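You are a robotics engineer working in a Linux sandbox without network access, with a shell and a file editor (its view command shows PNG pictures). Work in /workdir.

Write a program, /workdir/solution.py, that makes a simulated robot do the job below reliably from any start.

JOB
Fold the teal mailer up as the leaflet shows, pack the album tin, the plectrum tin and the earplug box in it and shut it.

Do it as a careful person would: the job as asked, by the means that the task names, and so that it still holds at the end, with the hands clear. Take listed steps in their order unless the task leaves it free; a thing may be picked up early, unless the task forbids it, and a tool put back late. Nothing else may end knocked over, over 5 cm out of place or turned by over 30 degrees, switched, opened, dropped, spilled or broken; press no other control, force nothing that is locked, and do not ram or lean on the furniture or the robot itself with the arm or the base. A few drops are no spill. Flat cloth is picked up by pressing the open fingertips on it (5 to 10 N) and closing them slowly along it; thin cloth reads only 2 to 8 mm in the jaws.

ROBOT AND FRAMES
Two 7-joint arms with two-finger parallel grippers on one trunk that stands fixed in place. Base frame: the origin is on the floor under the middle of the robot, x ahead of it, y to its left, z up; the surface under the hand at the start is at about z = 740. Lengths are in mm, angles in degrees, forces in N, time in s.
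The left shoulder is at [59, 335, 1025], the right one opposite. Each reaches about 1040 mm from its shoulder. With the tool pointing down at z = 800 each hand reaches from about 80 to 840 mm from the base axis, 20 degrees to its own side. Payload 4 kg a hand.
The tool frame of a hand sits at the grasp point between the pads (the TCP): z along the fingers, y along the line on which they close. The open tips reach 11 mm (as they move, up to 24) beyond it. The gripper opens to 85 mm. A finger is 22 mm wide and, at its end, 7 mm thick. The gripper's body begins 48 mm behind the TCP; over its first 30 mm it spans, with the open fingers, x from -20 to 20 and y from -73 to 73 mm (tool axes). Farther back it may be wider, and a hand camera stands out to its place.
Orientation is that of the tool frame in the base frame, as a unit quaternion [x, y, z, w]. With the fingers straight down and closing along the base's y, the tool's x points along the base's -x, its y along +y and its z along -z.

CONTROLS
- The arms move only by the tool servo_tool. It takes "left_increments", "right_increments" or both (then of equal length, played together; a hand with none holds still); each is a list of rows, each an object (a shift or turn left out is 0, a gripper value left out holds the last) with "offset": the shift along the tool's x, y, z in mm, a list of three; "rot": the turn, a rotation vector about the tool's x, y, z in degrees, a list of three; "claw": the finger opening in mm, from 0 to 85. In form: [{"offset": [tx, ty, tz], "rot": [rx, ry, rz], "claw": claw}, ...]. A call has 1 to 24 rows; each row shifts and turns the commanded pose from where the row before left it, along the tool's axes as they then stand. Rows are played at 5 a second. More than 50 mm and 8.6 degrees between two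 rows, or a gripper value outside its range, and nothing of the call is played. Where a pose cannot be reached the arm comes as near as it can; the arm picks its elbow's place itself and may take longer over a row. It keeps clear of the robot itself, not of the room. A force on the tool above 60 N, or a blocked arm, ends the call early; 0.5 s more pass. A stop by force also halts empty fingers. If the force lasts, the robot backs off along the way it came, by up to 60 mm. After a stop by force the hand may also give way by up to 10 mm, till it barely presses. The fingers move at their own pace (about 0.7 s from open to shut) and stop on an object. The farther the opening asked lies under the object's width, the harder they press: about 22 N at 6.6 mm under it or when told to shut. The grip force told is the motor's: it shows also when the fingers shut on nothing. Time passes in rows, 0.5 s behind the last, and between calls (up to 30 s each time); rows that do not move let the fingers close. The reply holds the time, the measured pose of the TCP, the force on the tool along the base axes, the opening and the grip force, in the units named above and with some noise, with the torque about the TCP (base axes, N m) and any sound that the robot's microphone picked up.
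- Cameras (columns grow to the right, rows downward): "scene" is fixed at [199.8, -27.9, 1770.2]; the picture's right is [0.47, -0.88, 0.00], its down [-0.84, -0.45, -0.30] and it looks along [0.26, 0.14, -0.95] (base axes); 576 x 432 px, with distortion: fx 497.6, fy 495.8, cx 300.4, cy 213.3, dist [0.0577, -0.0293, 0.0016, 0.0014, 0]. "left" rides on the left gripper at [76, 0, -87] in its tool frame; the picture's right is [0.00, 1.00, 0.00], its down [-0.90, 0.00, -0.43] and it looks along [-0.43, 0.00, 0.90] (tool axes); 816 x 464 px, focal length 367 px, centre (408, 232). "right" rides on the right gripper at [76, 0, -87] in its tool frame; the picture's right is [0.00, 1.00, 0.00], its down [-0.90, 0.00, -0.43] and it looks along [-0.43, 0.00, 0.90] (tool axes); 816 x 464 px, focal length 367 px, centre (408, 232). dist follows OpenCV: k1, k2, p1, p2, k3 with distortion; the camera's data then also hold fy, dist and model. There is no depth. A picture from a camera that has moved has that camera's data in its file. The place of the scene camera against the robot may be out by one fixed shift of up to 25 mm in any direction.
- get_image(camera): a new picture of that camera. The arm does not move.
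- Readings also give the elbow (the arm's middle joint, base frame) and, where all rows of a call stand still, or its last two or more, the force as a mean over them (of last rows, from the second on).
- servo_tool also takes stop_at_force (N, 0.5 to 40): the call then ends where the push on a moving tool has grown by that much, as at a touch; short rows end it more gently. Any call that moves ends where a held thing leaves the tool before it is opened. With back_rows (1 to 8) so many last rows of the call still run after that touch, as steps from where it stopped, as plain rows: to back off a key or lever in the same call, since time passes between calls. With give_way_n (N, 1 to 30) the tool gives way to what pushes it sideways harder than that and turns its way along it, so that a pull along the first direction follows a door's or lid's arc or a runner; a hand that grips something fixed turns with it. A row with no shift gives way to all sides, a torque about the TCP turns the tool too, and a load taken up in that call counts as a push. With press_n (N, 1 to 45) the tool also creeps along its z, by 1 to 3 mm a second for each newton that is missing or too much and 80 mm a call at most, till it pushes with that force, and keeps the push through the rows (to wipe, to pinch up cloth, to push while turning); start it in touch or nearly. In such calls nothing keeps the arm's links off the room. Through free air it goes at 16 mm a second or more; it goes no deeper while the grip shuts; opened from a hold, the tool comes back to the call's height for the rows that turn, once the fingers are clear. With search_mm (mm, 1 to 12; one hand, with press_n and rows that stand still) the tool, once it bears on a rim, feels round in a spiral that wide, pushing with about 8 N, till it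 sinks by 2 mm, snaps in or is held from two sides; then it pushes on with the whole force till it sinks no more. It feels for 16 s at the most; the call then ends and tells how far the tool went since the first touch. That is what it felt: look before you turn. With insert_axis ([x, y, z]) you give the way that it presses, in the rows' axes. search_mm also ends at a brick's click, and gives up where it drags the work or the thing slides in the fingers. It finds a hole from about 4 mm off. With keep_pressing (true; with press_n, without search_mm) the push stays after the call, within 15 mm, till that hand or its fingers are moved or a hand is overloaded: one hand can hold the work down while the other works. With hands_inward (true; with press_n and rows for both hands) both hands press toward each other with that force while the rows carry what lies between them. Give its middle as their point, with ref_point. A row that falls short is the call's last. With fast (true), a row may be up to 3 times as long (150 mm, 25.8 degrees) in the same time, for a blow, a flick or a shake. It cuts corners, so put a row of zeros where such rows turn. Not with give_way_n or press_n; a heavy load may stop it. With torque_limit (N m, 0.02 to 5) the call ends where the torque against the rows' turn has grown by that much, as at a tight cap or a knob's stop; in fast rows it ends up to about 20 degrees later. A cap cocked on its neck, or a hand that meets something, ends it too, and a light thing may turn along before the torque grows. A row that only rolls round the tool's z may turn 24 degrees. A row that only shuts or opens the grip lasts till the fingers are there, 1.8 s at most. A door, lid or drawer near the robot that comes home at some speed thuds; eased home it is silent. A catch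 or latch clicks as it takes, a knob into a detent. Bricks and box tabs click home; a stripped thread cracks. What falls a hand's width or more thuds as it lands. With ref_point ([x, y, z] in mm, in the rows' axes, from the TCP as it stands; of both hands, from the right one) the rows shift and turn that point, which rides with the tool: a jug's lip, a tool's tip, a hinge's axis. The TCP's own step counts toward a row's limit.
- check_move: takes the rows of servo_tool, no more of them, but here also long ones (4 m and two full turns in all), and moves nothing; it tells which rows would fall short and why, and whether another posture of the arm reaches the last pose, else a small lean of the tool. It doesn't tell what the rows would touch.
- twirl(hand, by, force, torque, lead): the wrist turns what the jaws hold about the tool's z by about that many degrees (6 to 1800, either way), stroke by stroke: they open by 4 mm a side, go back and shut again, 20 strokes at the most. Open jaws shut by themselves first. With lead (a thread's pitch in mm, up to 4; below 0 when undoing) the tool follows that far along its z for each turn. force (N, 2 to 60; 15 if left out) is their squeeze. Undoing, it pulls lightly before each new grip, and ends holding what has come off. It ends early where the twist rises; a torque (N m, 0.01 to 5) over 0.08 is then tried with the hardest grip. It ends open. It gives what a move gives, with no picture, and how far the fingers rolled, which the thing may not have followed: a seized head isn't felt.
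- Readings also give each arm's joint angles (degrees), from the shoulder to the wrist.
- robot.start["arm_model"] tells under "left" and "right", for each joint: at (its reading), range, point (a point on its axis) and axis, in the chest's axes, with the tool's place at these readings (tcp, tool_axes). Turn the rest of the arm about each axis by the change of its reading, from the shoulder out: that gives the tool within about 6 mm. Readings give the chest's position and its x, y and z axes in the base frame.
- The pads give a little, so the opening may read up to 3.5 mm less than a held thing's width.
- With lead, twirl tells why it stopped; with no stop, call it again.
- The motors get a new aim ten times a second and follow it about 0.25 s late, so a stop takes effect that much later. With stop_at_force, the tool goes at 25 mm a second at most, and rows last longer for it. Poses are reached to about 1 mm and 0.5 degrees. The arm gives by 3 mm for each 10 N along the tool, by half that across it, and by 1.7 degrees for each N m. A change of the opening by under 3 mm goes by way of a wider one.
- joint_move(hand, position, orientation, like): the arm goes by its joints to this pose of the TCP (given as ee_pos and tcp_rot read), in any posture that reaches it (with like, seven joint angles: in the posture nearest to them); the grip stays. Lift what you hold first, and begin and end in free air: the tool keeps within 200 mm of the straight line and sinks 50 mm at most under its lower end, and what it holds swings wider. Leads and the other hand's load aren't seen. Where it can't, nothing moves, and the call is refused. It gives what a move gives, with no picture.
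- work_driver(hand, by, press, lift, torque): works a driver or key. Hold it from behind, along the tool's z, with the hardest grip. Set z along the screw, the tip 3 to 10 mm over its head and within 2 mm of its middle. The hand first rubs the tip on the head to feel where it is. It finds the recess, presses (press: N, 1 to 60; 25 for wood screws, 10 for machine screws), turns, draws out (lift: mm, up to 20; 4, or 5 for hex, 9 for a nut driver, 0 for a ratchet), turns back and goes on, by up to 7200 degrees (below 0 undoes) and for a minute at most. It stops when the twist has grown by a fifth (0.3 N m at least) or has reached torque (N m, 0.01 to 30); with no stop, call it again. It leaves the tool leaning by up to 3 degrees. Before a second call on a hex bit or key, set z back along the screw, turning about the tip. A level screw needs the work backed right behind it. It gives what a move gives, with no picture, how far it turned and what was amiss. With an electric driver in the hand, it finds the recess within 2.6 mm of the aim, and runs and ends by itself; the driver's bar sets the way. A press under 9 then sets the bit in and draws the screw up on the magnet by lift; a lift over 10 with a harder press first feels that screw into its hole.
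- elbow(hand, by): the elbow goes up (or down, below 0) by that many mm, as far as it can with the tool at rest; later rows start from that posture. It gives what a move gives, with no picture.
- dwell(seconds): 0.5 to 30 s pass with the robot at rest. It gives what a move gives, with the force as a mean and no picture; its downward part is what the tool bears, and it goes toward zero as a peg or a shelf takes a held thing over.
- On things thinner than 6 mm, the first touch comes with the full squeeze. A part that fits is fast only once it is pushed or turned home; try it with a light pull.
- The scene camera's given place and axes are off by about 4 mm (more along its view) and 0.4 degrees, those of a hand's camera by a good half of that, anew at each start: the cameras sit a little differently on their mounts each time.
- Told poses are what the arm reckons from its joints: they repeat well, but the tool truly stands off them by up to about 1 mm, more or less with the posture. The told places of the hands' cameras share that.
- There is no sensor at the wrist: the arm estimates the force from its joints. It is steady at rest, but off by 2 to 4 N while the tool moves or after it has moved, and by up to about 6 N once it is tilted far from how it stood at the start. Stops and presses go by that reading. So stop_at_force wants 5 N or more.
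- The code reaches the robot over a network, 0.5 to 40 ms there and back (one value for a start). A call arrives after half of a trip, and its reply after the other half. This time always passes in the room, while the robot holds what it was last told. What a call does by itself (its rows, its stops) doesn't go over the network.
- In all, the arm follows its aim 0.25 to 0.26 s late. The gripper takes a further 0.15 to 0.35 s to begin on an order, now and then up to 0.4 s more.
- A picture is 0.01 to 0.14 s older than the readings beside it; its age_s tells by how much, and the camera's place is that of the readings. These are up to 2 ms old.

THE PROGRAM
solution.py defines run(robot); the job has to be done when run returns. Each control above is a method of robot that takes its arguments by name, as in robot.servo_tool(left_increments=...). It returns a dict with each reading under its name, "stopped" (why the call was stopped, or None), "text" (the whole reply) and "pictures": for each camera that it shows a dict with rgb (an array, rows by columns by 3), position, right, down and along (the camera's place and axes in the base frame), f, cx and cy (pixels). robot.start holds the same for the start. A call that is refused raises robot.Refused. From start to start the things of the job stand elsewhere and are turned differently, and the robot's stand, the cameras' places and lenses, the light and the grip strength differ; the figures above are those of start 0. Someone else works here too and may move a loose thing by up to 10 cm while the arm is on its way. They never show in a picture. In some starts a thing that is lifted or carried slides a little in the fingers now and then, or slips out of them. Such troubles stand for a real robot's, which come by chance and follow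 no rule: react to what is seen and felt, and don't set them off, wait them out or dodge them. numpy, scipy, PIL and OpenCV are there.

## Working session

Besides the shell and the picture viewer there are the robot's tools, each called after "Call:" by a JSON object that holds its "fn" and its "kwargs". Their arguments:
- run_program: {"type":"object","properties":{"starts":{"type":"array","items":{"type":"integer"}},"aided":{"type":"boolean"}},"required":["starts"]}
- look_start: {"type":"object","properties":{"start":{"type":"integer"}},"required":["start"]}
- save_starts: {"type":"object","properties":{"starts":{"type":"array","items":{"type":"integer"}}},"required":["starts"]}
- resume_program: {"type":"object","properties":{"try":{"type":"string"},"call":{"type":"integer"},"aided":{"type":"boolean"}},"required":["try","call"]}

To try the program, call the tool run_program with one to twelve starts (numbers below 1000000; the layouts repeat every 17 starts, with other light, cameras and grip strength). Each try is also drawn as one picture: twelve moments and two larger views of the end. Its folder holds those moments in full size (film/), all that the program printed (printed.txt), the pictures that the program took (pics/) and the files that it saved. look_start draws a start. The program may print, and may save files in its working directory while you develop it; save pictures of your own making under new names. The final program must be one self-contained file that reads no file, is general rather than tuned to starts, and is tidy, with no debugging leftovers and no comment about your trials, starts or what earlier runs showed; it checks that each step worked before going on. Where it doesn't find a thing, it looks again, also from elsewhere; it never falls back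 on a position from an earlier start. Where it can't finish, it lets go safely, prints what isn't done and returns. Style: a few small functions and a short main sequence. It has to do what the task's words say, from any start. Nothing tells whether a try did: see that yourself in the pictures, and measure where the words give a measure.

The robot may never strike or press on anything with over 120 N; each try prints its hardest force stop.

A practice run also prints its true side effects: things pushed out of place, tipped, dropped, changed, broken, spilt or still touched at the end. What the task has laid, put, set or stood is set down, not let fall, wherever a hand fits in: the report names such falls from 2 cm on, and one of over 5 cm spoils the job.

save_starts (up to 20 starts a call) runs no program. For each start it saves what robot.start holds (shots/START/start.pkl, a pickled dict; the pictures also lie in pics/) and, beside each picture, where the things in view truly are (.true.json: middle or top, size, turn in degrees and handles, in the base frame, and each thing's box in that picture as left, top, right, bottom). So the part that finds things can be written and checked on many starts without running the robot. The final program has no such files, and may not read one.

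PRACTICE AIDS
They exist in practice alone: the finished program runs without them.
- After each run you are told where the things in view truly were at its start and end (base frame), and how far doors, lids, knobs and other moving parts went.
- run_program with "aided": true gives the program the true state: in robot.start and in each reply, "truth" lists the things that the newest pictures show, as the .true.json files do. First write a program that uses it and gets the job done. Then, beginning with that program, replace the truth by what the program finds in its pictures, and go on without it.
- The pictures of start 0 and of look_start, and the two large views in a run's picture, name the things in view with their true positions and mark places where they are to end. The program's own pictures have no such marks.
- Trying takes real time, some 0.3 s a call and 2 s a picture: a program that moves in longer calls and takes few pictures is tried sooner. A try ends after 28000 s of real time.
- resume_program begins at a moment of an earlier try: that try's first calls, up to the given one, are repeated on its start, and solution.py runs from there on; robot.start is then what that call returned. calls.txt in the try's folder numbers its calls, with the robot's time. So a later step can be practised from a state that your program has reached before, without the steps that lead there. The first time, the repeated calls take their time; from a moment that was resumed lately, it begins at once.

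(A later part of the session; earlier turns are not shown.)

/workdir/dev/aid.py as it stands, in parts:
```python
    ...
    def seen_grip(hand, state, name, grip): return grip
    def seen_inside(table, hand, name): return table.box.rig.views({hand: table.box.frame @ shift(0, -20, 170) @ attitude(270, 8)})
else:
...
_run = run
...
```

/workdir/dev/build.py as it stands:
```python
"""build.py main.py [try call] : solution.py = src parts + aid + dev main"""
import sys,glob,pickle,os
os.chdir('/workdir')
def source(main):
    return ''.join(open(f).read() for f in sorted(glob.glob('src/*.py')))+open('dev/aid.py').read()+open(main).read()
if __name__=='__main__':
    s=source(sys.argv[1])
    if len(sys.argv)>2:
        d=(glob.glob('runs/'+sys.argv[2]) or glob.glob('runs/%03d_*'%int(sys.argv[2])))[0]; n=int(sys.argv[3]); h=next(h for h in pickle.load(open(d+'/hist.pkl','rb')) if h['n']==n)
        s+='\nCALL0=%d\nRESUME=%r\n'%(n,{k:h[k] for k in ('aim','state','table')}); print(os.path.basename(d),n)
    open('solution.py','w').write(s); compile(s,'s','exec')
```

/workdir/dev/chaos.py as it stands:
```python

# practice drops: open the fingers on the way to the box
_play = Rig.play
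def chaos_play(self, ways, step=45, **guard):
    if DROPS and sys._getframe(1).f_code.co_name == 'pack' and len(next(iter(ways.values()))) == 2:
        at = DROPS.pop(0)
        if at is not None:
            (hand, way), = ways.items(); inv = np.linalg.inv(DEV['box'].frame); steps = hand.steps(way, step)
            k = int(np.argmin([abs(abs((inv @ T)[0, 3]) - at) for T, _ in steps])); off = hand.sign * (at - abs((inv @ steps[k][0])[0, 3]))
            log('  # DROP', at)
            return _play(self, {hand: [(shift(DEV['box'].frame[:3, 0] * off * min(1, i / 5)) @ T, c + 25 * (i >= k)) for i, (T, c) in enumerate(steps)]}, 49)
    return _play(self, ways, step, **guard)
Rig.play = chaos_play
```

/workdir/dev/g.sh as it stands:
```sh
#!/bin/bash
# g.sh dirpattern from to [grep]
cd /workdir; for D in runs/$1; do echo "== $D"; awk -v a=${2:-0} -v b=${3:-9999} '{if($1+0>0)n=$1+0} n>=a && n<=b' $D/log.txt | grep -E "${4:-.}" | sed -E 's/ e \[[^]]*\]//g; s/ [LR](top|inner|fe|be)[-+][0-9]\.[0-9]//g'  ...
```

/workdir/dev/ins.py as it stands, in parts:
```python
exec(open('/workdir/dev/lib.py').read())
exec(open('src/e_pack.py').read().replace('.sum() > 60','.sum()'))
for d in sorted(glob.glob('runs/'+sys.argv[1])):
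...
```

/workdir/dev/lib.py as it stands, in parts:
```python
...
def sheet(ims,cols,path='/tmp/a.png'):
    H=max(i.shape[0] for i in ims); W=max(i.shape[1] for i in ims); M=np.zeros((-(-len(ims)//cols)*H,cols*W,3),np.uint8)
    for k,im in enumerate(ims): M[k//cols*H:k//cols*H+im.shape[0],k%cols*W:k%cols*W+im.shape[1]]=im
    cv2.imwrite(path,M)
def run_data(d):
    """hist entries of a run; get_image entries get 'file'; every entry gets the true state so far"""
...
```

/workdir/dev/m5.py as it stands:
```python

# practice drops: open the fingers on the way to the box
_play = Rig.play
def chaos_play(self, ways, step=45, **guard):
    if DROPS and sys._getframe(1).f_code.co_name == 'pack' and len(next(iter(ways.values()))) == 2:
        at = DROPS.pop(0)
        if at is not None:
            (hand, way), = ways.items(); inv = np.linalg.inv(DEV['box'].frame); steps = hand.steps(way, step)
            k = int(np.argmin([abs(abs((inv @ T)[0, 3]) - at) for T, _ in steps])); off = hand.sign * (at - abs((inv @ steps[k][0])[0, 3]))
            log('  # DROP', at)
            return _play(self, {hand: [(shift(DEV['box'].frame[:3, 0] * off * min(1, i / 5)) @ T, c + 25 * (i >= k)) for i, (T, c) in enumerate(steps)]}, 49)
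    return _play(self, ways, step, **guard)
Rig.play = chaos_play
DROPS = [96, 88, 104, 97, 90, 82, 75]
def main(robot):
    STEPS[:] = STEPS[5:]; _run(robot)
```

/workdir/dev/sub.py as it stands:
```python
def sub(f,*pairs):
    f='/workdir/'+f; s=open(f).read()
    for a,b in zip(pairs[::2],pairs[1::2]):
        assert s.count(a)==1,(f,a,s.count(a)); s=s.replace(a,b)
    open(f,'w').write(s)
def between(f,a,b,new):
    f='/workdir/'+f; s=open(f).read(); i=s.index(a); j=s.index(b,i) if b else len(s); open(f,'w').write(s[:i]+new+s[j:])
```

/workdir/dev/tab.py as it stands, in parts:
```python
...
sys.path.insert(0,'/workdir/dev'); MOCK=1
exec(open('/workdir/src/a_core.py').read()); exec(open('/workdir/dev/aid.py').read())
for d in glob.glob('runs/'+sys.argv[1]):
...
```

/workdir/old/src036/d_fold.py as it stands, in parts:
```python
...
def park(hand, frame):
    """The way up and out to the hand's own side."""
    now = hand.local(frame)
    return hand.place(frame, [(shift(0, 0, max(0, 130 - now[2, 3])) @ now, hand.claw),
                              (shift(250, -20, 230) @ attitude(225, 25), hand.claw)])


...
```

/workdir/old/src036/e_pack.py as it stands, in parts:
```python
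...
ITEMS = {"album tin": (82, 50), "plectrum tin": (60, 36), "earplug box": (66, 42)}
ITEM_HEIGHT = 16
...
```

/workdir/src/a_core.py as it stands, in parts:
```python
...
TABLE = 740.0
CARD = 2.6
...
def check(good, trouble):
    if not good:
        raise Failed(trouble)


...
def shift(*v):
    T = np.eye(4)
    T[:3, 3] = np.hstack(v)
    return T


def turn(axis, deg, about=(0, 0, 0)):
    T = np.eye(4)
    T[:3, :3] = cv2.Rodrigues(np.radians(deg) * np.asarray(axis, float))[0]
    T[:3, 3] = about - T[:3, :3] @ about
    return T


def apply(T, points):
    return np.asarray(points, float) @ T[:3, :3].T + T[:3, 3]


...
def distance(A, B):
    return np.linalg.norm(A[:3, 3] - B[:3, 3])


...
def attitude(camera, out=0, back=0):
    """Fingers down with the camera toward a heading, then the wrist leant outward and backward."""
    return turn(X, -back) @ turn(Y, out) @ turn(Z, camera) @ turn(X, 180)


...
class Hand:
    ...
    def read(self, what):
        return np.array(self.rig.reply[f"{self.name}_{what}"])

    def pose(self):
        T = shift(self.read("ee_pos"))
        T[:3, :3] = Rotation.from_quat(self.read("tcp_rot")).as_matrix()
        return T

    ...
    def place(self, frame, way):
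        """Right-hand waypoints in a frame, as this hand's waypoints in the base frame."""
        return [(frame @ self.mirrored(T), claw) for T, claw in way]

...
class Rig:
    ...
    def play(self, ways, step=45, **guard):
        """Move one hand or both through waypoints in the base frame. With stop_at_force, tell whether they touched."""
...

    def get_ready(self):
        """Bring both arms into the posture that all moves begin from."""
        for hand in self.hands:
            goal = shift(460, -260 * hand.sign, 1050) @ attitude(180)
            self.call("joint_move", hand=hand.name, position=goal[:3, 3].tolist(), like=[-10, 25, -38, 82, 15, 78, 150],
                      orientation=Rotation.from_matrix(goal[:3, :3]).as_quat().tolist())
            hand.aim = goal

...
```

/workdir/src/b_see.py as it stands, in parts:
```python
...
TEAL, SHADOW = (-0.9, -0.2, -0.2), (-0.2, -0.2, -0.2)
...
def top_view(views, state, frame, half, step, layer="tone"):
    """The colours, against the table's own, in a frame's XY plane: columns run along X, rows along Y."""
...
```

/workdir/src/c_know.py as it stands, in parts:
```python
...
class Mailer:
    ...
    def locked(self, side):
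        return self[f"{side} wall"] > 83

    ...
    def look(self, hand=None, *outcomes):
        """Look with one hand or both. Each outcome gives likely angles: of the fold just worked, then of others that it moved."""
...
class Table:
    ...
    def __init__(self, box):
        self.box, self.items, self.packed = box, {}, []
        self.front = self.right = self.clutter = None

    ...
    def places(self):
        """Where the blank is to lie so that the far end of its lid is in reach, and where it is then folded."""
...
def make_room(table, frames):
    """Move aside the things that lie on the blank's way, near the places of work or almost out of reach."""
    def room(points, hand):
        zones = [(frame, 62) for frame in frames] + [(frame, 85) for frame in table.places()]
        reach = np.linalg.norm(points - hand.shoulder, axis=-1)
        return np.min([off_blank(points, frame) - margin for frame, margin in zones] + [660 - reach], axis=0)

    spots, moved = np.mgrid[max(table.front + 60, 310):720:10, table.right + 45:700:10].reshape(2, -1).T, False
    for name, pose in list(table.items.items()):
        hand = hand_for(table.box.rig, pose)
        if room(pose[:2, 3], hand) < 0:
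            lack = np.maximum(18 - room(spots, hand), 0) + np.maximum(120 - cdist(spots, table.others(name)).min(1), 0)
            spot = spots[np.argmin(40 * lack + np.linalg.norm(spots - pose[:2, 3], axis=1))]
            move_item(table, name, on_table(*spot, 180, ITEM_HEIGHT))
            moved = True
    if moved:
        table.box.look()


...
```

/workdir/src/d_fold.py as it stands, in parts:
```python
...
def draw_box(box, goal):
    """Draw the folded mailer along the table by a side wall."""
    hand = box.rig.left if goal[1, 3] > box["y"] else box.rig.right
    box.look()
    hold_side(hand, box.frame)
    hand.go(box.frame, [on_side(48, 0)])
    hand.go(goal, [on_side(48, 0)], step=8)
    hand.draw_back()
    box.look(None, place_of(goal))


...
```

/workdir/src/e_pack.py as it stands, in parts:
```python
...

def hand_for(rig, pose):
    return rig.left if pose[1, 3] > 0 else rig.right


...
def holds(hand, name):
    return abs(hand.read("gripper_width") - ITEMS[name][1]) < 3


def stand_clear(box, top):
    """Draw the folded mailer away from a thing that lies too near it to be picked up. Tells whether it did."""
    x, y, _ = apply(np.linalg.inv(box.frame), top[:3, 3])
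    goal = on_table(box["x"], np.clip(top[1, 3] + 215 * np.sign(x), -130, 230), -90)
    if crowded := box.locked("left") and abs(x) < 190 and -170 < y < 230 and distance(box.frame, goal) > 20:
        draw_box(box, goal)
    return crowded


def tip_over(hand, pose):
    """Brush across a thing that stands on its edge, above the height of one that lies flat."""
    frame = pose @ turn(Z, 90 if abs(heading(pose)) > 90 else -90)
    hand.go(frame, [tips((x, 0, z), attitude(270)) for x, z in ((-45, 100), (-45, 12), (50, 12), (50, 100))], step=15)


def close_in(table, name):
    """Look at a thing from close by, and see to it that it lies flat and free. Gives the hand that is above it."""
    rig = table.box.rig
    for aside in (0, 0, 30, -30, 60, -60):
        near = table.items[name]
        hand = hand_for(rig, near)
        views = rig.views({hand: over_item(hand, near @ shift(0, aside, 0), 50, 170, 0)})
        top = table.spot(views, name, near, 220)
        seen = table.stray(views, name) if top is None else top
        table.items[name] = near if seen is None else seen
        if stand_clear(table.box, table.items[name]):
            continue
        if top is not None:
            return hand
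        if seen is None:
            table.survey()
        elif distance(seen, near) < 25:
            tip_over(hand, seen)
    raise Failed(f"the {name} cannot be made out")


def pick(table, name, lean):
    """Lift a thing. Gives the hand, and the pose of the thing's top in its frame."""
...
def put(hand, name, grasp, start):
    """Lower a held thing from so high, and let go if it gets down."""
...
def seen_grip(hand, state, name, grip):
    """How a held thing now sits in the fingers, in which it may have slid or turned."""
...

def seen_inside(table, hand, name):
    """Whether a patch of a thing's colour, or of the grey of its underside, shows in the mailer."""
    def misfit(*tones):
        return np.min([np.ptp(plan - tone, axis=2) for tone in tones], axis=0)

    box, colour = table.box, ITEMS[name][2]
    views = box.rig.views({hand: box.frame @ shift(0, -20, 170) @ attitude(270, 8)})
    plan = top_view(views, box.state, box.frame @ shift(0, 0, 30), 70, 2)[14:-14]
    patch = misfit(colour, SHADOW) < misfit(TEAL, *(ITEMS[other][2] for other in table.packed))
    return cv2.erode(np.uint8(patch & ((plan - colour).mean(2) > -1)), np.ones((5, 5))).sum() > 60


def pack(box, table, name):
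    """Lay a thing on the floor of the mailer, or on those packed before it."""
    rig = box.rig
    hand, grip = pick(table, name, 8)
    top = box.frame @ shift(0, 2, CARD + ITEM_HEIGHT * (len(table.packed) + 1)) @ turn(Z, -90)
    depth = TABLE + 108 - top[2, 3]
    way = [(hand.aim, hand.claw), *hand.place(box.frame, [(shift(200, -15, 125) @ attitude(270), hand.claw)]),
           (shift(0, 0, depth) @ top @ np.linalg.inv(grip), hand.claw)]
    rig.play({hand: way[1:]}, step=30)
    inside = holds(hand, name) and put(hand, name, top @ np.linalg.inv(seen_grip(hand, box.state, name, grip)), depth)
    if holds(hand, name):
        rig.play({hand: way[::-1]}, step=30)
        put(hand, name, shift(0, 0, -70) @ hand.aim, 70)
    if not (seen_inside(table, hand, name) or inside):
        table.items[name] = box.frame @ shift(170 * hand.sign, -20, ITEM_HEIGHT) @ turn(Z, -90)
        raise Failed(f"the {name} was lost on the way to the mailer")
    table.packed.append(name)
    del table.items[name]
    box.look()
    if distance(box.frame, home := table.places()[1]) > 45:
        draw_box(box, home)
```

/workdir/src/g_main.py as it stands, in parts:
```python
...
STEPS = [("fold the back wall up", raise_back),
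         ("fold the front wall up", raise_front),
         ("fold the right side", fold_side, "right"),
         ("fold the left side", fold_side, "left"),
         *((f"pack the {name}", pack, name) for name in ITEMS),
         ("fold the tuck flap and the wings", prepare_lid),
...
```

Call:
{"fn": "resume_program", "kwargs": {"try": "041_start15", "call": 281, "aided": true}}

```text
start 15: the program ran to its end; ended at 858 s after 124 calls; force stops 0; side effects: plectrum tin was dropped, not set down; plectrum tin was let fall 8 cm into its place; picture: runs/042_start15/film.png
truly, at the start (base frame, mm): teal mailer middle [357.0, 23.0, 741.0], turned -118.0 degrees; album tin middle [610.0, 171.0, 748.0], turned -84.0 degrees; teal mailer inside top [361.0, 21.0, 743.0], turned -118.0 degrees; plectrum tin middle [311.0, 308.0, 748.0], turned 51.0 degrees; earplug box middle [395.0, -360.0, 748.0], turned 48.0 degrees; teal mailer left inner wall middle [450.0, 196.0, 741.0], turned to 0.0 degrees (shut 90.0, open 0.0); teal mailer right lid wing middle [467.0, -147.0, 741.0], turned to 0.0 degrees (shut 90.0, open 0.0); teal mailer left wall top middle [432.0, 162.0, 741.0], turned to 0.0 degrees (shut 90.0, open 0.0); teal mailer tuck flap middle [588.0, -100.0, 741.0], turned to -0.0 degrees (shut 90.0, open 0.0); teal mailer lid middle [514.0, -60.0, 741.0], turned to -0.0 degrees (shut 90.0, open 0.0); teal mailer right back ear middle [386.0, -110.0, 741.0], turned to 0.0 degrees (shut 90.0, open 0.0); teal mailer left outer wall middle [413.0, 128.0, 741.0], turned to -0.0 degrees (shut 90.0, open 0.0); teal mailer back wall middle [437.0, -19.0, 741.0], turned to -0.0 degrees (shut 90.0, open 0.0); teal mailer left back ear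 middle [484.0, 73.0, 741.0], turned to 0.0 degrees (shut 90.0, open 0.0); teal mailer left front ear middle [329.0, 156.0, 741.0], turned to -0.0 degrees (shut 90.0, open 0.0); teal mailer left lid wing middle [560.0, 26.0, 741.0], turned to 0.0 degrees (shut 90.0, open 0.0)
truly, at the end (base frame, mm): teal mailer middle [425.0, -142.0, 793.0], turned -45.0 degrees; album tin middle [462.0, 169.0, 748.0], turned -133.0 degrees; teal mailer inside top [427.0, -140.0, 790.0], turned -45.0 degrees; earplug box middle [390.0, -380.0, 748.0], turned 179.0 degrees; teal mailer left front ear middle [386.0, -67.0, 834.0], turned to 89.5 degrees (shut 90.0, open 0.0); teal mailer left wall top middle [416.0, -37.0, 812.0], turned to 88.8 degrees (shut 90.0, open 0.0); teal mailer left outer wall middle [390.0, -59.0, 802.0], turned to 89.6 degrees (shut 90.0, open 0.0); teal mailer left lid wing middle [450.0, 23.0, 759.0], turned to 1.0 degrees (shut 90.0, open 0.0); key switch middle [387.0, -545.0, 754.0], turned -90.0 degrees; key switch middle [437.0, -545.0, 754.0], turned -90.0 degrees; key switch middle [387.0, -575.0, 754.0], turned -90.0 degrees; teal mailer front wall middle [439.0, -128.0, 857.0], turned to 86.1 degrees (shut 90.0, open 0.0); teal mailer right front ear middle [500.0, -180.0, 834.0], turned to 89.5 degrees (shut 90.0, open 0.0); key switch middle [437.0, -575.0, 754.0], turned -90.0 degrees; key switch middle [387.0, -605.0, 754.0], turned -90.0 degrees; switch holder middle [412.0, -590.0, 746.0], turned -90.0 degrees
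truly, parts that move: teal mailer left inner wall turns from 90 (shut) to 0 (open) degrees: 0 at the start, 0 to 90.6 on the way, 90.6 at the end; teal mailer right lid wing turns from 90 (shut) to 0 (open) degrees: 0 at the start, -1.1 to 0 on the way, -1.1 at the end; teal mailer left wall top turns from 90 (shut) to 0 (open) degrees: 0 at the start, 0 to 90.9 on the way, 88.8 at the end; teal mailer tuck flap turns from 90 (shut) to 0 (open) degrees: -0 at the start, -0 to 1 on the way, 0.9 at the end; teal mailer lid turns from 90 (shut) to 0 (open) degrees: -0 at the start, -18.8 to -0 on the way, -18.8 at the end; teal mailer right back ear turns from 90 (shut) to 0 (open) degrees: 0 at the start, 0 to 89.5 on the way, 89.5 at the end; teal mailer left outer wall turns from 90 (shut) to 0 (open) degrees: -0 at the start, -0 to 90 on the way, 89.6 at the end; teal mailer back wall turns from 90 (shut) to 0 (open) degrees: -0 at the start, -0 to 91 on the way, 91 at the end
Could not pack the plectrum tin: the plectrum tin cannot be picked up.
Could not pack the plectrum tin: the plectrum tin was lost on the way to the mailer.
Could not pack the plectrum tin: the plectrum tin was lost on the way to the mailer.
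Could not pack the plectrum tin: the plectrum tin was lost on the way to the mailer.
Could not pack the plectrum tin: a pose was out of reach.
Could not pack the plectrum tin: the mailer cannot be made out.
Could not pack the plectrum tin: the mailer cannot be made out.
Not done: pack the plectrum tin, pack the earplug box, fold the tuck flap and the wings, shut the lid.
```

```bash
cd /workdir && W=200 dev/g.sh 042_start15 0 400 'PRINT|DROP|spot_item|seen_grip|!|BOX|(alb|ple) \[|tip_over' | head -60
```

```text
== runs/042_start15
282 626s close_in L [-171.1 -18.7 191.0] w 85.2 F [0.6 0.5 0.1] BOX [479.7 0.3 -90.2 0.0] Ltop=90 Lwall=90 Lfe=90 Linner=90 lid=-18 front=86 back=91 Rtop=89 alb [462.0 165.0 8.0] ple [509.0 107.0 8.0]
  # spot_item plectrum tin first 0.74 best 0.76 [509.3 107.4] err [0.3 0.4 -0.6]
287 637s hold_side R [79.8 -20.9 47.2] w 9.6 F [2.2 -4.6 18.3] BOX [480.2 1.7 -90.2 0.0]
289 641s draw_box R [80.2 -20.8 47.4] w 9.6 F [-1.6 -0.4 -0.3] BOX [479.1 -106.8 -89.7 0.0]
  # spot_item plectrum tin first 0.82 best 0.83 [509.3 108.4] err [0.3 1.4 -0.6]
  # spot_item plectrum tin first 0.82 best 0.81 [509.3 108.4] err [0.3 1.4 -0.6]
  # spot_item plectrum tin first 0.84 best 0.83 [509.3 108.4] err [0.3 1.4 -0.6]
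  # spot_item plectrum tin first 0.83 best 0.82 [509.3 108.4] err [0.3 1.4 -0.6]
  # PRINT Could not pack the plectrum tin: the plectrum tin cannot be picked up.
  # spot_item plectrum tin first 0.83 best 0.82 [509.3 107.4] err [0.3 0.4 -0.6]
326 706s pick L [-214.5 30.2 74.1] w 36.0 F [-0.0 1.2 -1.5] ple [509.0 108.0 78.0]
  # DROP 96
327 709s pack L [-10.5 2.4 98.5] w 55.2 F [-0.1 0.3 0.2] ple [496.0 110.0 8.0]
  # PRINT Could not pack the plectrum tin: the plectrum tin was lost on the way to the mailer.
  # spot_item plectrum tin first 0.15 best 0.12 [483.0 144.1] err [-13.0 34.1 -22.1]
342 737s pick L [-218.7 18.4 73.0] w 36.0 F [0.1 0.2 -1.0] ple [497.0 111.0 70.0]
  # DROP 88
343 742s pack L [-3.4 2.1 99.2] w 55.2 F [0.4 -0.1 -0.4] ple [480.0 12.0 8.0]
  # PRINT Could not pack the plectrum tin: the plectrum tin was lost on the way to the mailer.
  # spot_item plectrum tin first 0.17 best 0.14 [471.6 -5.9] err [-8.4 -17.9 -19.0]
360 774s draw_box R [80.3 -19.9 47.6] w 9.6 F [-2.1 -0.4 2.1] BOX [480.1 -129.0 -90.0 0.0]
  # spot_item plectrum tin first 0.20 best 0.14 [434.9 -211.4] err [-45.1 -223.4 -84.4]
368 790s pick L [-143.7 1.8 31.5] w 70.5 F [-0.7 0.6 -0.9] BOX [480.9 -131.4 -89.4 0.0] !stopped in row 1 (left hand): the force on the tool changed by as much as was asked; the commanded pose now lie
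  # spot_item plectrum tin first 0.16 best 0.19 [436.1 -218.9] err [-43.9 -230.9 -84.4]
373 797s pick L [-150.0 0.8 6.4] w 56.4 F [0.3 0.4 0.1] BOX [481.2 -134.0 -89.0 0.0]
375 801s pick L [-149.7 1.2 73.7] w 36.0 F [-0.6 0.5 -0.8] ple [480.0 16.0 78.0]
  # DROP 104
376 803s pack L [4.3 1.4 97.1] w 55.2 F [0.7 0.9 -1.2] ple [463.0 -18.0 8.0] !heard: thud
  # PRINT Could not pack the plectrum tin: the plectrum tin was lost on the way to the mailer.
  # spot_item plectrum tin first 0.18 best 0.14 [454.8 -34.1] err [-8.2 -16.1 -3.2]
388 824s pick L [-74.8 2.4 30.5] w 64.5 F [0.2 0.2 -0.2] BOX [486.5 -86.8 -69.0 69.0]
389 826s pick L [-72.4 -0.9 24.2] w 56.7 F [-0.3 0.3 -0.7] BOX [490.4 -88.6 -69.4 67.0] !stopped in row 1 (left hand): the force on the tool changed by as much as was asked; the commanded pose now lie
390 828s draw_back L [-75.1 1.8 72.5] w 85.2 F [-0.5 0.5 -1.4] BOX [481.7 -91.3 -69.2 66.0]
391 831s close_in R [12.9 -46.8 206.3] w 83.1 F [0.9 0.1 -1.4] BOX [473.5 -78.9 -70.0 67.0] !right hand out of reach, approached as far as the arm can: row 11 (row 11: the arm would meet the other arm
  # PRINT Could not pack the plectrum tin: a pose was out of reach.
392 833s draw_back L [-83.1 61.2 139.5] w 83.7 F [3.5 4.2 -35.0] BOX [450.1 -116.2 -49.4 75.0]
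393 834s let_go L [-114.5 86.9 244.5] w 85.2 F [-0.7 -4.1 1.3] BOX [452.4 -114.2 -44.8 75.0] !stops so far: 1 !stopped in row 4 (left hand): the arm was blocked (hand on the other arm); the commanded 
394 836s draw_back R [-8.7 0.3 318.5] w 85.2 F [-1.0 2.6 -2.1] BOX [455.3 -110.8 -46.5 75.0] !stops so far: 1
395 837s let_go R [33.1 -44.7 288.4] w 85.2 F [-0.3 2.0 -1.0] BOX [458.0 -108.5 -44.8 75.0] !stops so far: 1
396 840s get_ready BOX [450.2 -116.6 -47.5 75.0] !stops so far: 1
397 842s get_ready !stops so far: 1
398 845s look BOX [458.4 -107.7 -44.0 75.0] !stops so far: 1
400 845s look BOX [455.6 -108.7 -41.6 75.0]
  # PRINT Could not pack the plectrum tin: the mailer cannot be made out.
```

View /workdir/runs/042_start15/film.png

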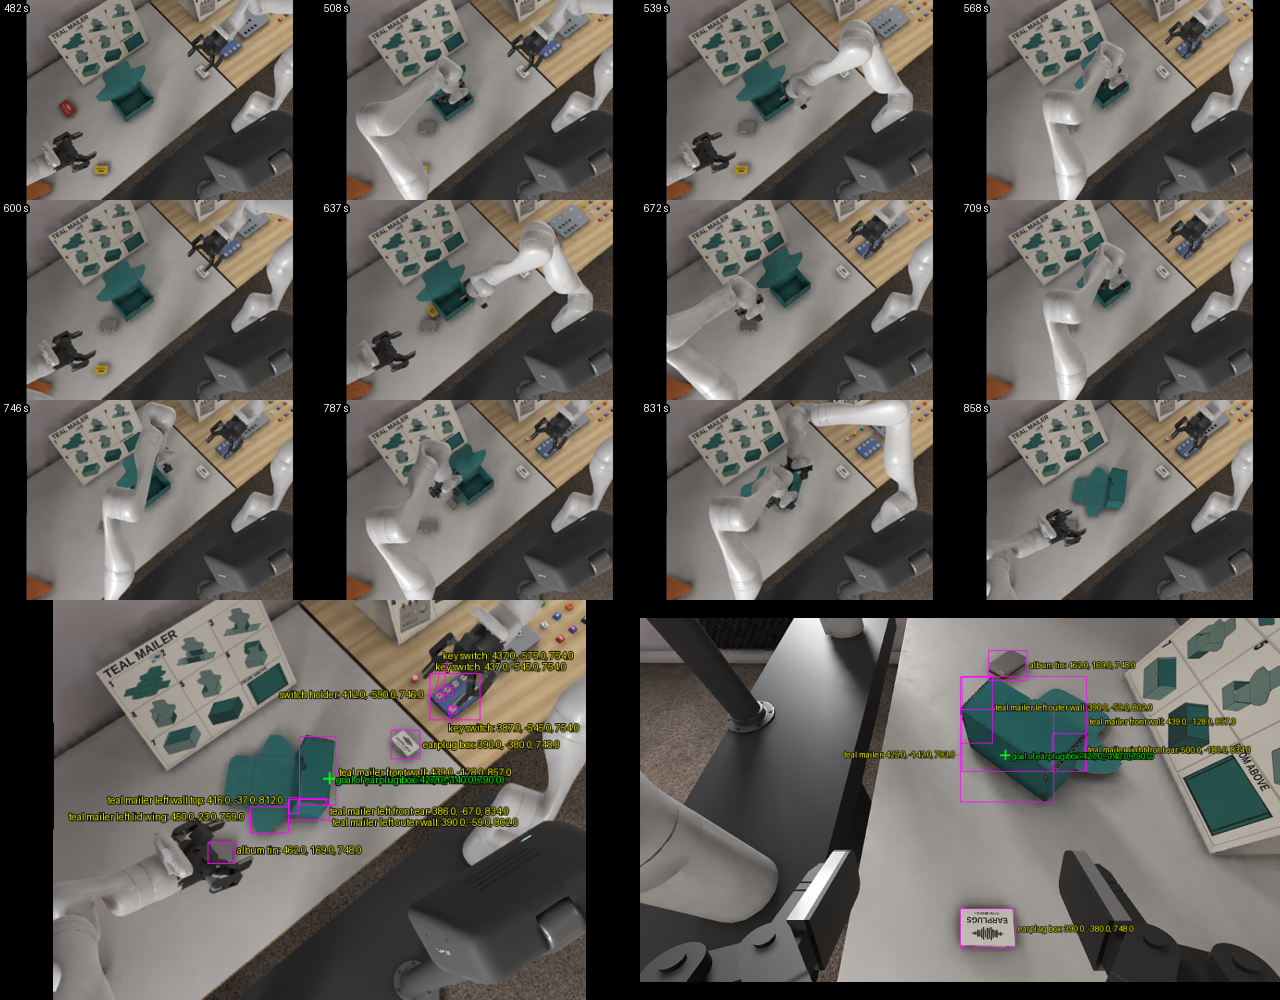

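```bash
cd /workdir && cat > /tmp/e.py <<'E'
exec(open('dev/sub.py').read())
between('src/e_pack.py','def stand_clear(','def tip_over(','''def stand_clear(table, top):
    """Draw the folded mailer aside if a thing lies too near it to be picked up, or first back to its place."""
    box, home = table.box, table.places()[1]
    x, y, _ = apply(np.linalg.inv(box.frame), top[:3, 3])
    if crowded := box.locked("left") and abs(x) < 185 and -125 < y < 230:
        draw_box(box, home @ shift(-120 * np.sign(x), 0, 0) if distance(box.frame, home) < 45 else home)
    return crowded


''')
sub('src/e_pack.py','stand_clear(table.box, table.items[name])','stand_clear(table, table.items[name])',
'''def hand_for(rig, pose):
    return rig.left if pose[1, 3] > 0 else rig.right
''','''def hand_for(box, pose):
    return box.rig.left if pose[1, 3] > box["y"] / 2 else box.rig.right
''',
'''        hand = hand_for(rig, near)
''','''        hand = hand_for(table.box, near)
        if distance(hand.other.aim, near) < 300:
            rig.park(hand.other)
''',
'''    rig = table.box.rig
    rig.play({hand: [(shift(440, -330 * hand.sign, 1050) @ attitude(180), 85)] for hand in rig.hands})
''','''    table.box.rig.park(*table.box.rig.hands)
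''')
sub('src/c_know.py','hand_for(table.box.rig, pose)','hand_for(table.box, pose)')
sub('src/a_core.py','''    def get_ready(self):''','''    def park(self, *hands):
        self.play({hand: [(shift(440, -330 * hand.sign, 1050) @ attitude(180), 85)] for hand in hands})

    def get_ready(self):''')
sub('src/d_fold.py','''    hand = box.rig.left if goal[1, 3] > box["y"] else box.rig.right
    box.look()
''','''    hand = box.rig.left if goal[1, 3] + box["y"] > 100 else box.rig.right
    box.look()
''')
E
python3 /tmp/e.py; cat dev/chaos.py > dev/m5.py; cat >> dev/m5.py <<'E'
DROPS = [104, 96, 88, None, 105, 98, 92, 84, 76, None, 105, 98, 90, 80]
_pack = pack
def main(robot):
    STEPS[:] = STEPS[4:]; _run(robot)
E
python3 dev/build.py dev/m5.py 038_start15 208
```

```text
038_start15 208
```

Call:
{"fn": "resume_program", "kwargs": {"try": "038_start15", "call": 208, "aided": true}}

```text
start 15: the program ran to its end; ended at 824 s after 157 calls; force stops 0; side effects: plectrum tin was dropped, not set down; earplug box was dropped, not set down; plectrum tin was let fall 10 cm into its place; earplug box was let fall 5 cm into its place; picture: runs/043_start15/film.png
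truly, at the start (base frame, mm): teal mailer middle [357.0, 23.0, 741.0], turned -118.0 degrees; album tin middle [610.0, 171.0, 748.0], turned -84.0 degrees; teal mailer inside top [361.0, 21.0, 743.0], turned -118.0 degrees; plectrum tin middle [311.0, 308.0, 748.0], turned 51.0 degrees; earplug box middle [395.0, -360.0, 748.0], turned 48.0 degrees; teal mailer left inner wall middle [450.0, 196.0, 741.0], turned to 0.0 degrees (shut 90.0, open 0.0); teal mailer right lid wing middle [467.0, -147.0, 741.0], turned to 0.0 degrees (shut 90.0, open 0.0); teal mailer left wall top middle [432.0, 162.0, 741.0], turned to 0.0 degrees (shut 90.0, open 0.0); teal mailer tuck flap middle [588.0, -100.0, 741.0], turned to -0.0 degrees (shut 90.0, open 0.0); teal mailer lid middle [514.0, -60.0, 741.0], turned to -0.0 degrees (shut 90.0, open 0.0); teal mailer right back ear middle [386.0, -110.0, 741.0], turned to 0.0 degrees (shut 90.0, open 0.0); teal mailer left outer wall middle [413.0, 128.0, 741.0], turned to -0.0 degrees (shut 90.0, open 0.0); teal mailer back wall middle [437.0, -19.0, 741.0], turned to -0.0 degrees (shut 90.0, open 0.0); teal mailer left back ear middle [484.0, 73.0, 741.0], turned to 0.0 degrees (shut 90.0, open 0.0); teal mailer left front ear middle [329.0, 156.0, 741.0], turned to -0.0 degrees (shut 90.0, open 0.0); teal mailer left lid wing middle [560.0, 26.0, 741.0], turned to 0.0 degrees (shut 90.0, open 0.0)
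truly, at the end (base frame, mm): teal mailer middle [480.0, 3.0, 741.0], turned -91.0 degrees; album tin middle [481.0, 1.0, 751.0], turned -180.0 degrees; plectrum tin middle [474.0, 109.0, 748.0], turned -1.0 degrees; earplug box middle [464.0, -91.0, 761.0], turned -179.0 degrees; teal mailer right wall top middle [479.0, -77.0, 812.0], turned to 90.5 degrees (shut 90.0, open 0.0); teal mailer right outer wall middle [479.0, -81.0, 777.0], turned to 89.6 degrees (shut 90.0, open 0.0); teal mailer right inner wall middle [479.0, -73.0, 778.0], turned to 89.0 degrees (shut 90.0, open 0.0); teal mailer right front ear middle [447.0, -77.0, 777.0], turned to 89.5 degrees (shut 90.0, open 0.0); teal mailer right lid wing middle [481.0, -67.0, 784.0], turned to 93.6 degrees (shut 90.0, open 0.0); teal mailer left wall top middle [482.0, 83.0, 813.0], turned to 90.3 degrees (shut 90.0, open 0.0); teal mailer left lid wing middle [483.0, 74.0, 784.0], turned to 92.1 degrees (shut 90.0, open 0.0); teal mailer left outer wall middle [482.0, 86.0, 777.0], turned to 89.6 degrees (shut 90.0, open 0.0); teal mailer left inner wall middle [481.0, 79.0, 778.0], turned to 89.1 degrees (shut 90.0, open 0.0); teal mailer left front ear middle [449.0, 83.0, 777.0], turned to 89.5 degrees (shut 90.0, open 0.0); teal mailer lid middle [481.0, 3.0, 810.0], turned to 91.4 degrees (shut 90.0, open 0.0); teal mailer back wall middle [534.0, 2.0, 777.0], turned to 91.1 degrees (shut 90.0, open 0.0)
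truly, parts that move: teal mailer left inner wall turns from 90 (shut) to 0 (open) degrees: 0 at the start, 0 to 89.5 on the way, 89.1 at the end; teal mailer right lid wing turns from 90 (shut) to 0 (open) degrees: 0 at the start, -1 to 161.3 on the way, 93.6 at the end; teal mailer left wall top turns from 90 (shut) to 0 (open) degrees: 0 at the start, 0 to 91.5 on the way, 90.3 at the end; teal mailer tuck flap turns from 90 (shut) to 0 (open) degrees: -0 at the start, -0 to 114.5 on the way, 88.2 at the end; teal mailer lid turns from 90 (shut) to 0 (open) degrees: -0 at the start, -18.6 to 91.5 on the way, 91.4 at the end; teal mailer right back ear turns from 90 (shut) to 0 (open) degrees: 0 at the start, 0 to 89.5 on the way, 89.5 at the end; teal mailer left outer wall turns from 90 (shut) to 0 (open) degrees: -0 at the start, -0 to 90.3 on the way, 89.6 at the end; teal mailer back wall turns from 90 (shut) to 0 (open) degrees: -0 at the start, -0 to 91.1 on the way, 91.1 at the end
Could not pack the album tin: the album tin was lost on the way to the mailer.
Could not pack the album tin: the album tin was lost on the way to the mailer.
Could not pack the album tin: the album tin was lost on the way to the mailer.
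The mailer is folded, packed and shut.
```

```bash
cd /workdir && W=150 dev/g.sh 043_start15 0 400 'PRINT|DROP|spot_item|seen_grip|!|(alb|ple|ear) \[|tip_over' | head -40; cat > /tmp/v.py <<'E'
exec(open('dev/lib.py').read())
H=run_data('043_start15')
S=[h for h in H if 'file' in h and h['where'][0] in ('seen_inside',)]
sheet([cv2.resize(cv2.imread(h['file']),None,fx=.5,fy=.5) for h in S],3)
E
python3 /tmp/v.py
```

```text
== runs/043_start15
209 485s close_in L [-271.2 174.3 183.8] w 85.2 F [-0.1 0.3 -0.8] BOX [479.0 3.2 -91.6 0.0] Ltop=91 lid=-18 Lwall=90 Linner=89 Rtop=89 Lfe=90 Rfe=90 b
  # spot_item album tin first 0.87 best 0.88 [661.0 271.0] err [1.0 2.0 0.0]
214 492s pick L [-273.5 174.1 73.3] w 50.1 F [1.0 0.3 -1.7] alb [660.0 272.0 77.0]
  # DROP 104
215 496s pack L [7.6 2.2 100.1] w 69.3 F [0.7 -0.1 0.1] BOX [479.0 1.6 -91.4 0.0] front=86 Rinner=91 Rwall=90 alb [458.0 194.0 8.0]
  # PRINT Could not pack the album tin: the album tin was lost on the way to the mailer.
  # spot_item album tin first 0.10 best 0.09 [464.1 183.6] err [6.1 -10.4 2.3]
230 523s pick L [-193.2 -24.0 74.0] w 50.1 F [0.5 -0.1 -1.2] alb [459.0 196.0 79.0]
  # DROP 96
231 525s pack L [-11.7 2.5 99.7] w 69.3 F [-0.4 0.4 -0.3] alb [481.0 174.0 8.0]
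  # PRINT Could not pack the album tin: the album tin was lost on the way to the mailer.
  # spot_item album tin first 0.86 best 0.90 [481.9 174.3] err [0.9 0.3 0.3]
  # spot_item album tin first 0.84 best 0.86 [481.7 172.5] err [0.7 -1.5 0.3]
258 579s pick L [-292.2 1.4 74.3] w 50.1 F [0.5 -0.8 -0.8] alb [481.0 175.0 79.0]
  # DROP 88
259 584s pack L [-3.3 1.3 99.5] w 69.3 F [0.5 1.5 -0.3] alb [469.0 85.0 8.0]
  # PRINT Could not pack the album tin: the album tin was lost on the way to the mailer.
  # spot_item album tin first 0.11 best 0.10 [468.7 76.7] err [-0.3 -8.3 -1.4]
274 612s pick L [-203.0 -17.3 73.5] w 50.1 F [0.9 0.4 -1.7] alb [470.0 86.0 78.0]
275 618s pack L [1.1 0.8 95.7] w 50.1 F [-0.3 0.7 -0.1] alb [482.0 -119.0 100.0]
  # seen_grip album tin first 0.14 best 0.19 [474.0 -71.7] err [-8.0 47.3 0.2] -1.7 8.0
278 623s put L [1.6 0.4 6.8] w 50.1 F [-0.1 0.2 1.7] alb [482.0 -120.0 11.0]
289 643s draw_box R [80.1 -19.6 47.1] w 9.6 F [0.7 -0.8 -0.1] BOX [479.5 1.3 -90.2 0.0] alb [480.0 0.0 11.0]
  # spot_item plectrum tin first 0.84 best 0.85 [311.3 307.7] err [0.3 -0.3 1.0]
299 664s pick L [-307.3 -168.1 73.4] w 36.0 F [0.6 0.1 -0.7] ple [312.0 308.0 78.0]
  # DROP 105
300 667s pack L [8.5 1.7 98.4] w 55.2 F [0.0 -0.2 -0.3] ple [474.0 106.0 8.0] !heard: thud
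  # spot_item earplug box first 0.69 best 0.79 [388.4 -378.0] err [-1.6 2.0 1.0]
311 683s pick R [378.6 -89.8 73.0] w 41.7 F [-1.3 -3.1 -1.2] ear [391.0 -377.0 78.0]
  # DROP 98
312 687s pack R [12.3 2.8 98.9] w 60.3 F [-0.1 -2.1 0.0] ear [477.0 -80.0 82.0]
318 700s hold_side R [80.1 -19.6 47.8] w 9.6 F [2.5 -3.9 19.0] BOX [480.0 3.0 -89.9 0.0] ear [464.0 -91.0 21.0]
  # PRINT The mailer is folded, packed and shut.
```

View /tmp/a.png

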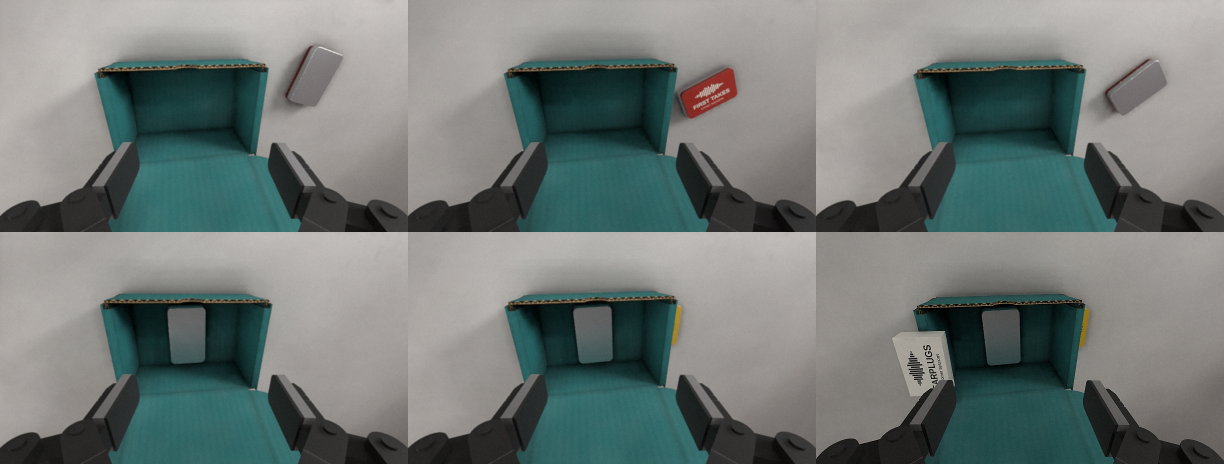

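```bash
cd /workdir && cat > /tmp/e.py <<'E'
exec(open('dev/sub.py').read())
between('src/e_pack.py','def seen_inside(',None,'''def seen_inside(table, hand, name):
    """Whether more of a thing's colour, or of the grey of its underside, shows in the mailer than at the first look for it."""
    def misfit(*tones):
        return np.min([np.ptp(plan - tone, axis=2) for tone in tones], axis=0)

    box, colour = table.box, ITEMS[name][2]
    views = box.rig.views({hand: box.frame @ shift(0, -20, 170) @ attitude(270, 8)})
    plan = top_view(views, box.state, box.frame @ shift(0, 0, 30), 70, 2)[14:-14]
    patch = misfit(colour, SHADOW) < misfit(TEAL, *(ITEMS[other][2] for other in table.packed))
    area = cv2.erode(np.uint8(patch & ((plan - colour).mean(2) > -1)), np.ones((5, 5))).sum()
    box.look()
    return area > 1.15 * table.shown.setdefault(name, area) + 60


def lay_inside(table, hand, name, grip):
    """Lay a held thing on the floor of the mailer, or on those packed before it. Tells whether it got there in the fingers."""
    box = table.box
    top = box.frame @ shift(0, 2, CARD + ITEM_HEIGHT * (len(table.packed) + 1)) @ turn(Z, -90)
    depth = TABLE + 108 - top[2, 3]
    way = [(hand.aim, hand.claw), *hand.place(box.frame, [(shift(200, -15, 125) @ attitude(270), hand.claw)]),
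           (shift(0, 0, depth) @ top @ np.linalg.inv(grip), hand.claw)]
    box.rig.play({hand: way[1:]}, step=30)
    laid = holds(hand, name) and put(hand, name, top @ np.linalg.inv(seen_grip(hand, box.state, name, grip)), depth)
    if holds(hand, name):
        box.rig.play({hand: way[::-1]}, step=30)
        put(hand, name, shift(0, 0, -70) @ hand.aim, 70)
    elif not laid:
        table.items[name] = box.frame @ shift(190 * hand.sign, -20, ITEM_HEIGHT) @ turn(Z, -90)  # where to look for it first
    return laid


def pack(box, table, name):
    if not seen_inside(table, hand_for(box, table.items[name]), name):
        hand, grip = pick(table, name, 8)
        laid = lay_inside(table, hand, name, grip)
        check(seen_inside(table, hand, name) or laid, f"the {name} did not get into the mailer")
    if distance(box.frame, home := table.places()[1]) > 45:
        draw_box(box, home)
    table.packed.append(name)
    del table.items[name]
''')
sub('src/e_pack.py','''def stand_clear(table, top):
    """Draw the folded mailer aside if a thing lies too near it to be picked up, or first back to its place."""''','''def stand_clear(table, top, gap):
    """Draw the folded mailer aside, or first back to its place, if a thing lies within so much of its side."""''',
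'abs(x) < 185 and','abs(x) < 85 + gap and','stand_clear(table, table.items[name])','stand_clear(table, table.items[name], 125 if top is None else 100)')
sub('src/c_know.py','self.box, self.items, self.packed = box, {}, []','self.box, self.items, self.packed, self.shown = box, {}, [], {}')
sub('dev/aid.py','def seen_inside(table, hand, name): return table.box.rig.views({hand: table.box.frame @ shift(0, -20, 170) @ attitude(270, 8)})','def seen_inside(table, hand, name): table.box.rig.views({hand: table.box.frame @ shift(0, -20, 170) @ attitude(270, 8)}); table.box.look()')
sub('dev/chaos.py',"== 'pack'","== 'lay_inside'")
E
python3 /tmp/e.py; cat dev/chaos.py > dev/m5.py; cat >> dev/m5.py <<'E'
DROPS = [100, 72, None, 106, 102, 96, 90, 60, 108, 102, 94, 86, 70]
def main(robot):
    STEPS[:] = STEPS[4:]; _run(robot)
E
python3 dev/build.py dev/m5.py 038_start15 208
```

```text
038_start15 208
```

Call:
{"fn": "resume_program", "kwargs": {"try": "038_start15", "call": 208, "aided": true}}

```text
start 15: the program ran to its end; ended at 1550 s after 485 calls; force stops 0; side effects: album tin was dropped, not set down; earplug box was dropped, not set down; album tin was let fall 9 cm into its place; earplug box was let fall 10 cm into its place; picture: runs/044_start15/film.png
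truly, at the start (base frame, mm): teal mailer middle [357.0, 23.0, 741.0], turned -118.0 degrees; album tin middle [610.0, 171.0, 748.0], turned -84.0 degrees; teal mailer inside top [361.0, 21.0, 743.0], turned -118.0 degrees; plectrum tin middle [311.0, 308.0, 748.0], turned 51.0 degrees; earplug box middle [395.0, -360.0, 748.0], turned 48.0 degrees; teal mailer left inner wall middle [450.0, 196.0, 741.0], turned to 0.0 degrees (shut 90.0, open 0.0); teal mailer right lid wing middle [467.0, -147.0, 741.0], turned to 0.0 degrees (shut 90.0, open 0.0); teal mailer left wall top middle [432.0, 162.0, 741.0], turned to 0.0 degrees (shut 90.0, open 0.0); teal mailer tuck flap middle [588.0, -100.0, 741.0], turned to -0.0 degrees (shut 90.0, open 0.0); teal mailer lid middle [514.0, -60.0, 741.0], turned to -0.0 degrees (shut 90.0, open 0.0); teal mailer right back ear middle [386.0, -110.0, 741.0], turned to 0.0 degrees (shut 90.0, open 0.0); teal mailer left outer wall middle [413.0, 128.0, 741.0], turned to -0.0 degrees (shut 90.0, open 0.0); teal mailer back wall middle [437.0, -19.0, 741.0], turned to -0.0 degrees (shut 90.0, open 0.0); teal mailer left back ear middle [484.0, 73.0, 741.0], turned to 0.0 degrees (shut 90.0, open 0.0); teal mailer left front ear middle [329.0, 156.0, 741.0], turned to -0.0 degrees (shut 90.0, open 0.0); teal mailer left lid wing middle [560.0, 26.0, 741.0], turned to 0.0 degrees (shut 90.0, open 0.0)
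truly, at the end (base frame, mm): teal mailer middle [480.0, -121.0, 741.0], turned -89.0 degrees; album tin middle [474.0, -82.0, 751.0], turned -176.0 degrees; teal mailer inside top [484.0, -121.0, 743.0], turned -89.0 degrees; plectrum tin middle [482.0, -125.0, 751.0], turned 4.0 degrees; earplug box middle [474.0, -227.0, 748.0], turned -180.0 degrees; teal mailer left lid wing middle [548.0, -22.0, 862.0], turned to 0.0 degrees (shut 90.0, open 0.0); teal mailer right lid wing middle [550.0, -218.0, 862.0], turned to -0.9 degrees (shut 90.0, open 0.0); key switch middle [387.0, -545.0, 754.0], turned -90.0 degrees; teal mailer right wall top middle [481.0, -201.0, 813.0], turned to 88.6 degrees (shut 90.0, open 0.0); teal mailer left wall top middle [479.0, -41.0, 813.0], turned to 88.5 degrees (shut 90.0, open 0.0); key switch middle [437.0, -545.0, 754.0], turned -90.0 degrees; teal mailer right front ear middle [449.0, -201.0, 777.0], turned to 89.5 degrees (shut 90.0, open 0.0); key switch middle [387.0, -575.0, 754.0], turned -90.0 degrees; teal mailer left front ear middle [447.0, -41.0, 777.0], turned to 89.5 degrees (shut 90.0, open 0.0); teal mailer right outer wall middle [481.0, -204.0, 777.0], turned to 89.6 degrees (shut 90.0, open 0.0); key switch middle [437.0, -575.0, 754.0], turned -90.0 degrees
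truly, parts that move: teal mailer left inner wall turns from 90 (shut) to 0 (open) degrees: 0 at the start, 0 to 91.3 on the way, 90.9 at the end; teal mailer right lid wing turns from 90 (shut) to 0 (open) degrees: 0 at the start, -1 to 0 on the way, -0.9 at the end; teal mailer left wall top turns from 90 (shut) to 0 (open) degrees: 0 at the start, 0 to 91.3 on the way, 88.5 at the end; teal mailer tuck flap turns from 90 (shut) to 0 (open) degrees: -0 at the start, -0 to 1 on the way, 0.8 at the end; teal mailer lid turns from 90 (shut) to 0 (open) degrees: -0 at the start, -18.7 to -0 on the way, -18.7 at the end; teal mailer right back ear turns from 90 (shut) to 0 (open) degrees: 0 at the start, 0 to 89.5 on the way, 89.5 at the end; teal mailer left outer wall turns from 90 (shut) to 0 (open) degrees: -0 at the start, -0 to 89.8 on the way, 89.6 at the end; teal mailer back wall turns from 90 (shut) to 0 (open) degrees: -0 at the start, -0 to 91 on the way, 90.8 at the end
Could not pack the album tin: the album tin did not get into the mailer.
Could not pack the earplug box: the earplug box did not get into the mailer.
Could not pack the earplug box: the earplug box did not get into the mailer.
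Could not pack the earplug box: the earplug box did not get into the mailer.
Could not pack the earplug box: the earplug box cannot be made out.
Could not pack the earplug box: the earplug box cannot be made out.
Could not pack the earplug box: the earplug box cannot be made out.
Could not pack the earplug box: the earplug box cannot be made out.
Not done: pack the earplug box, fold the tuck flap and the wings, shut the lid.
```

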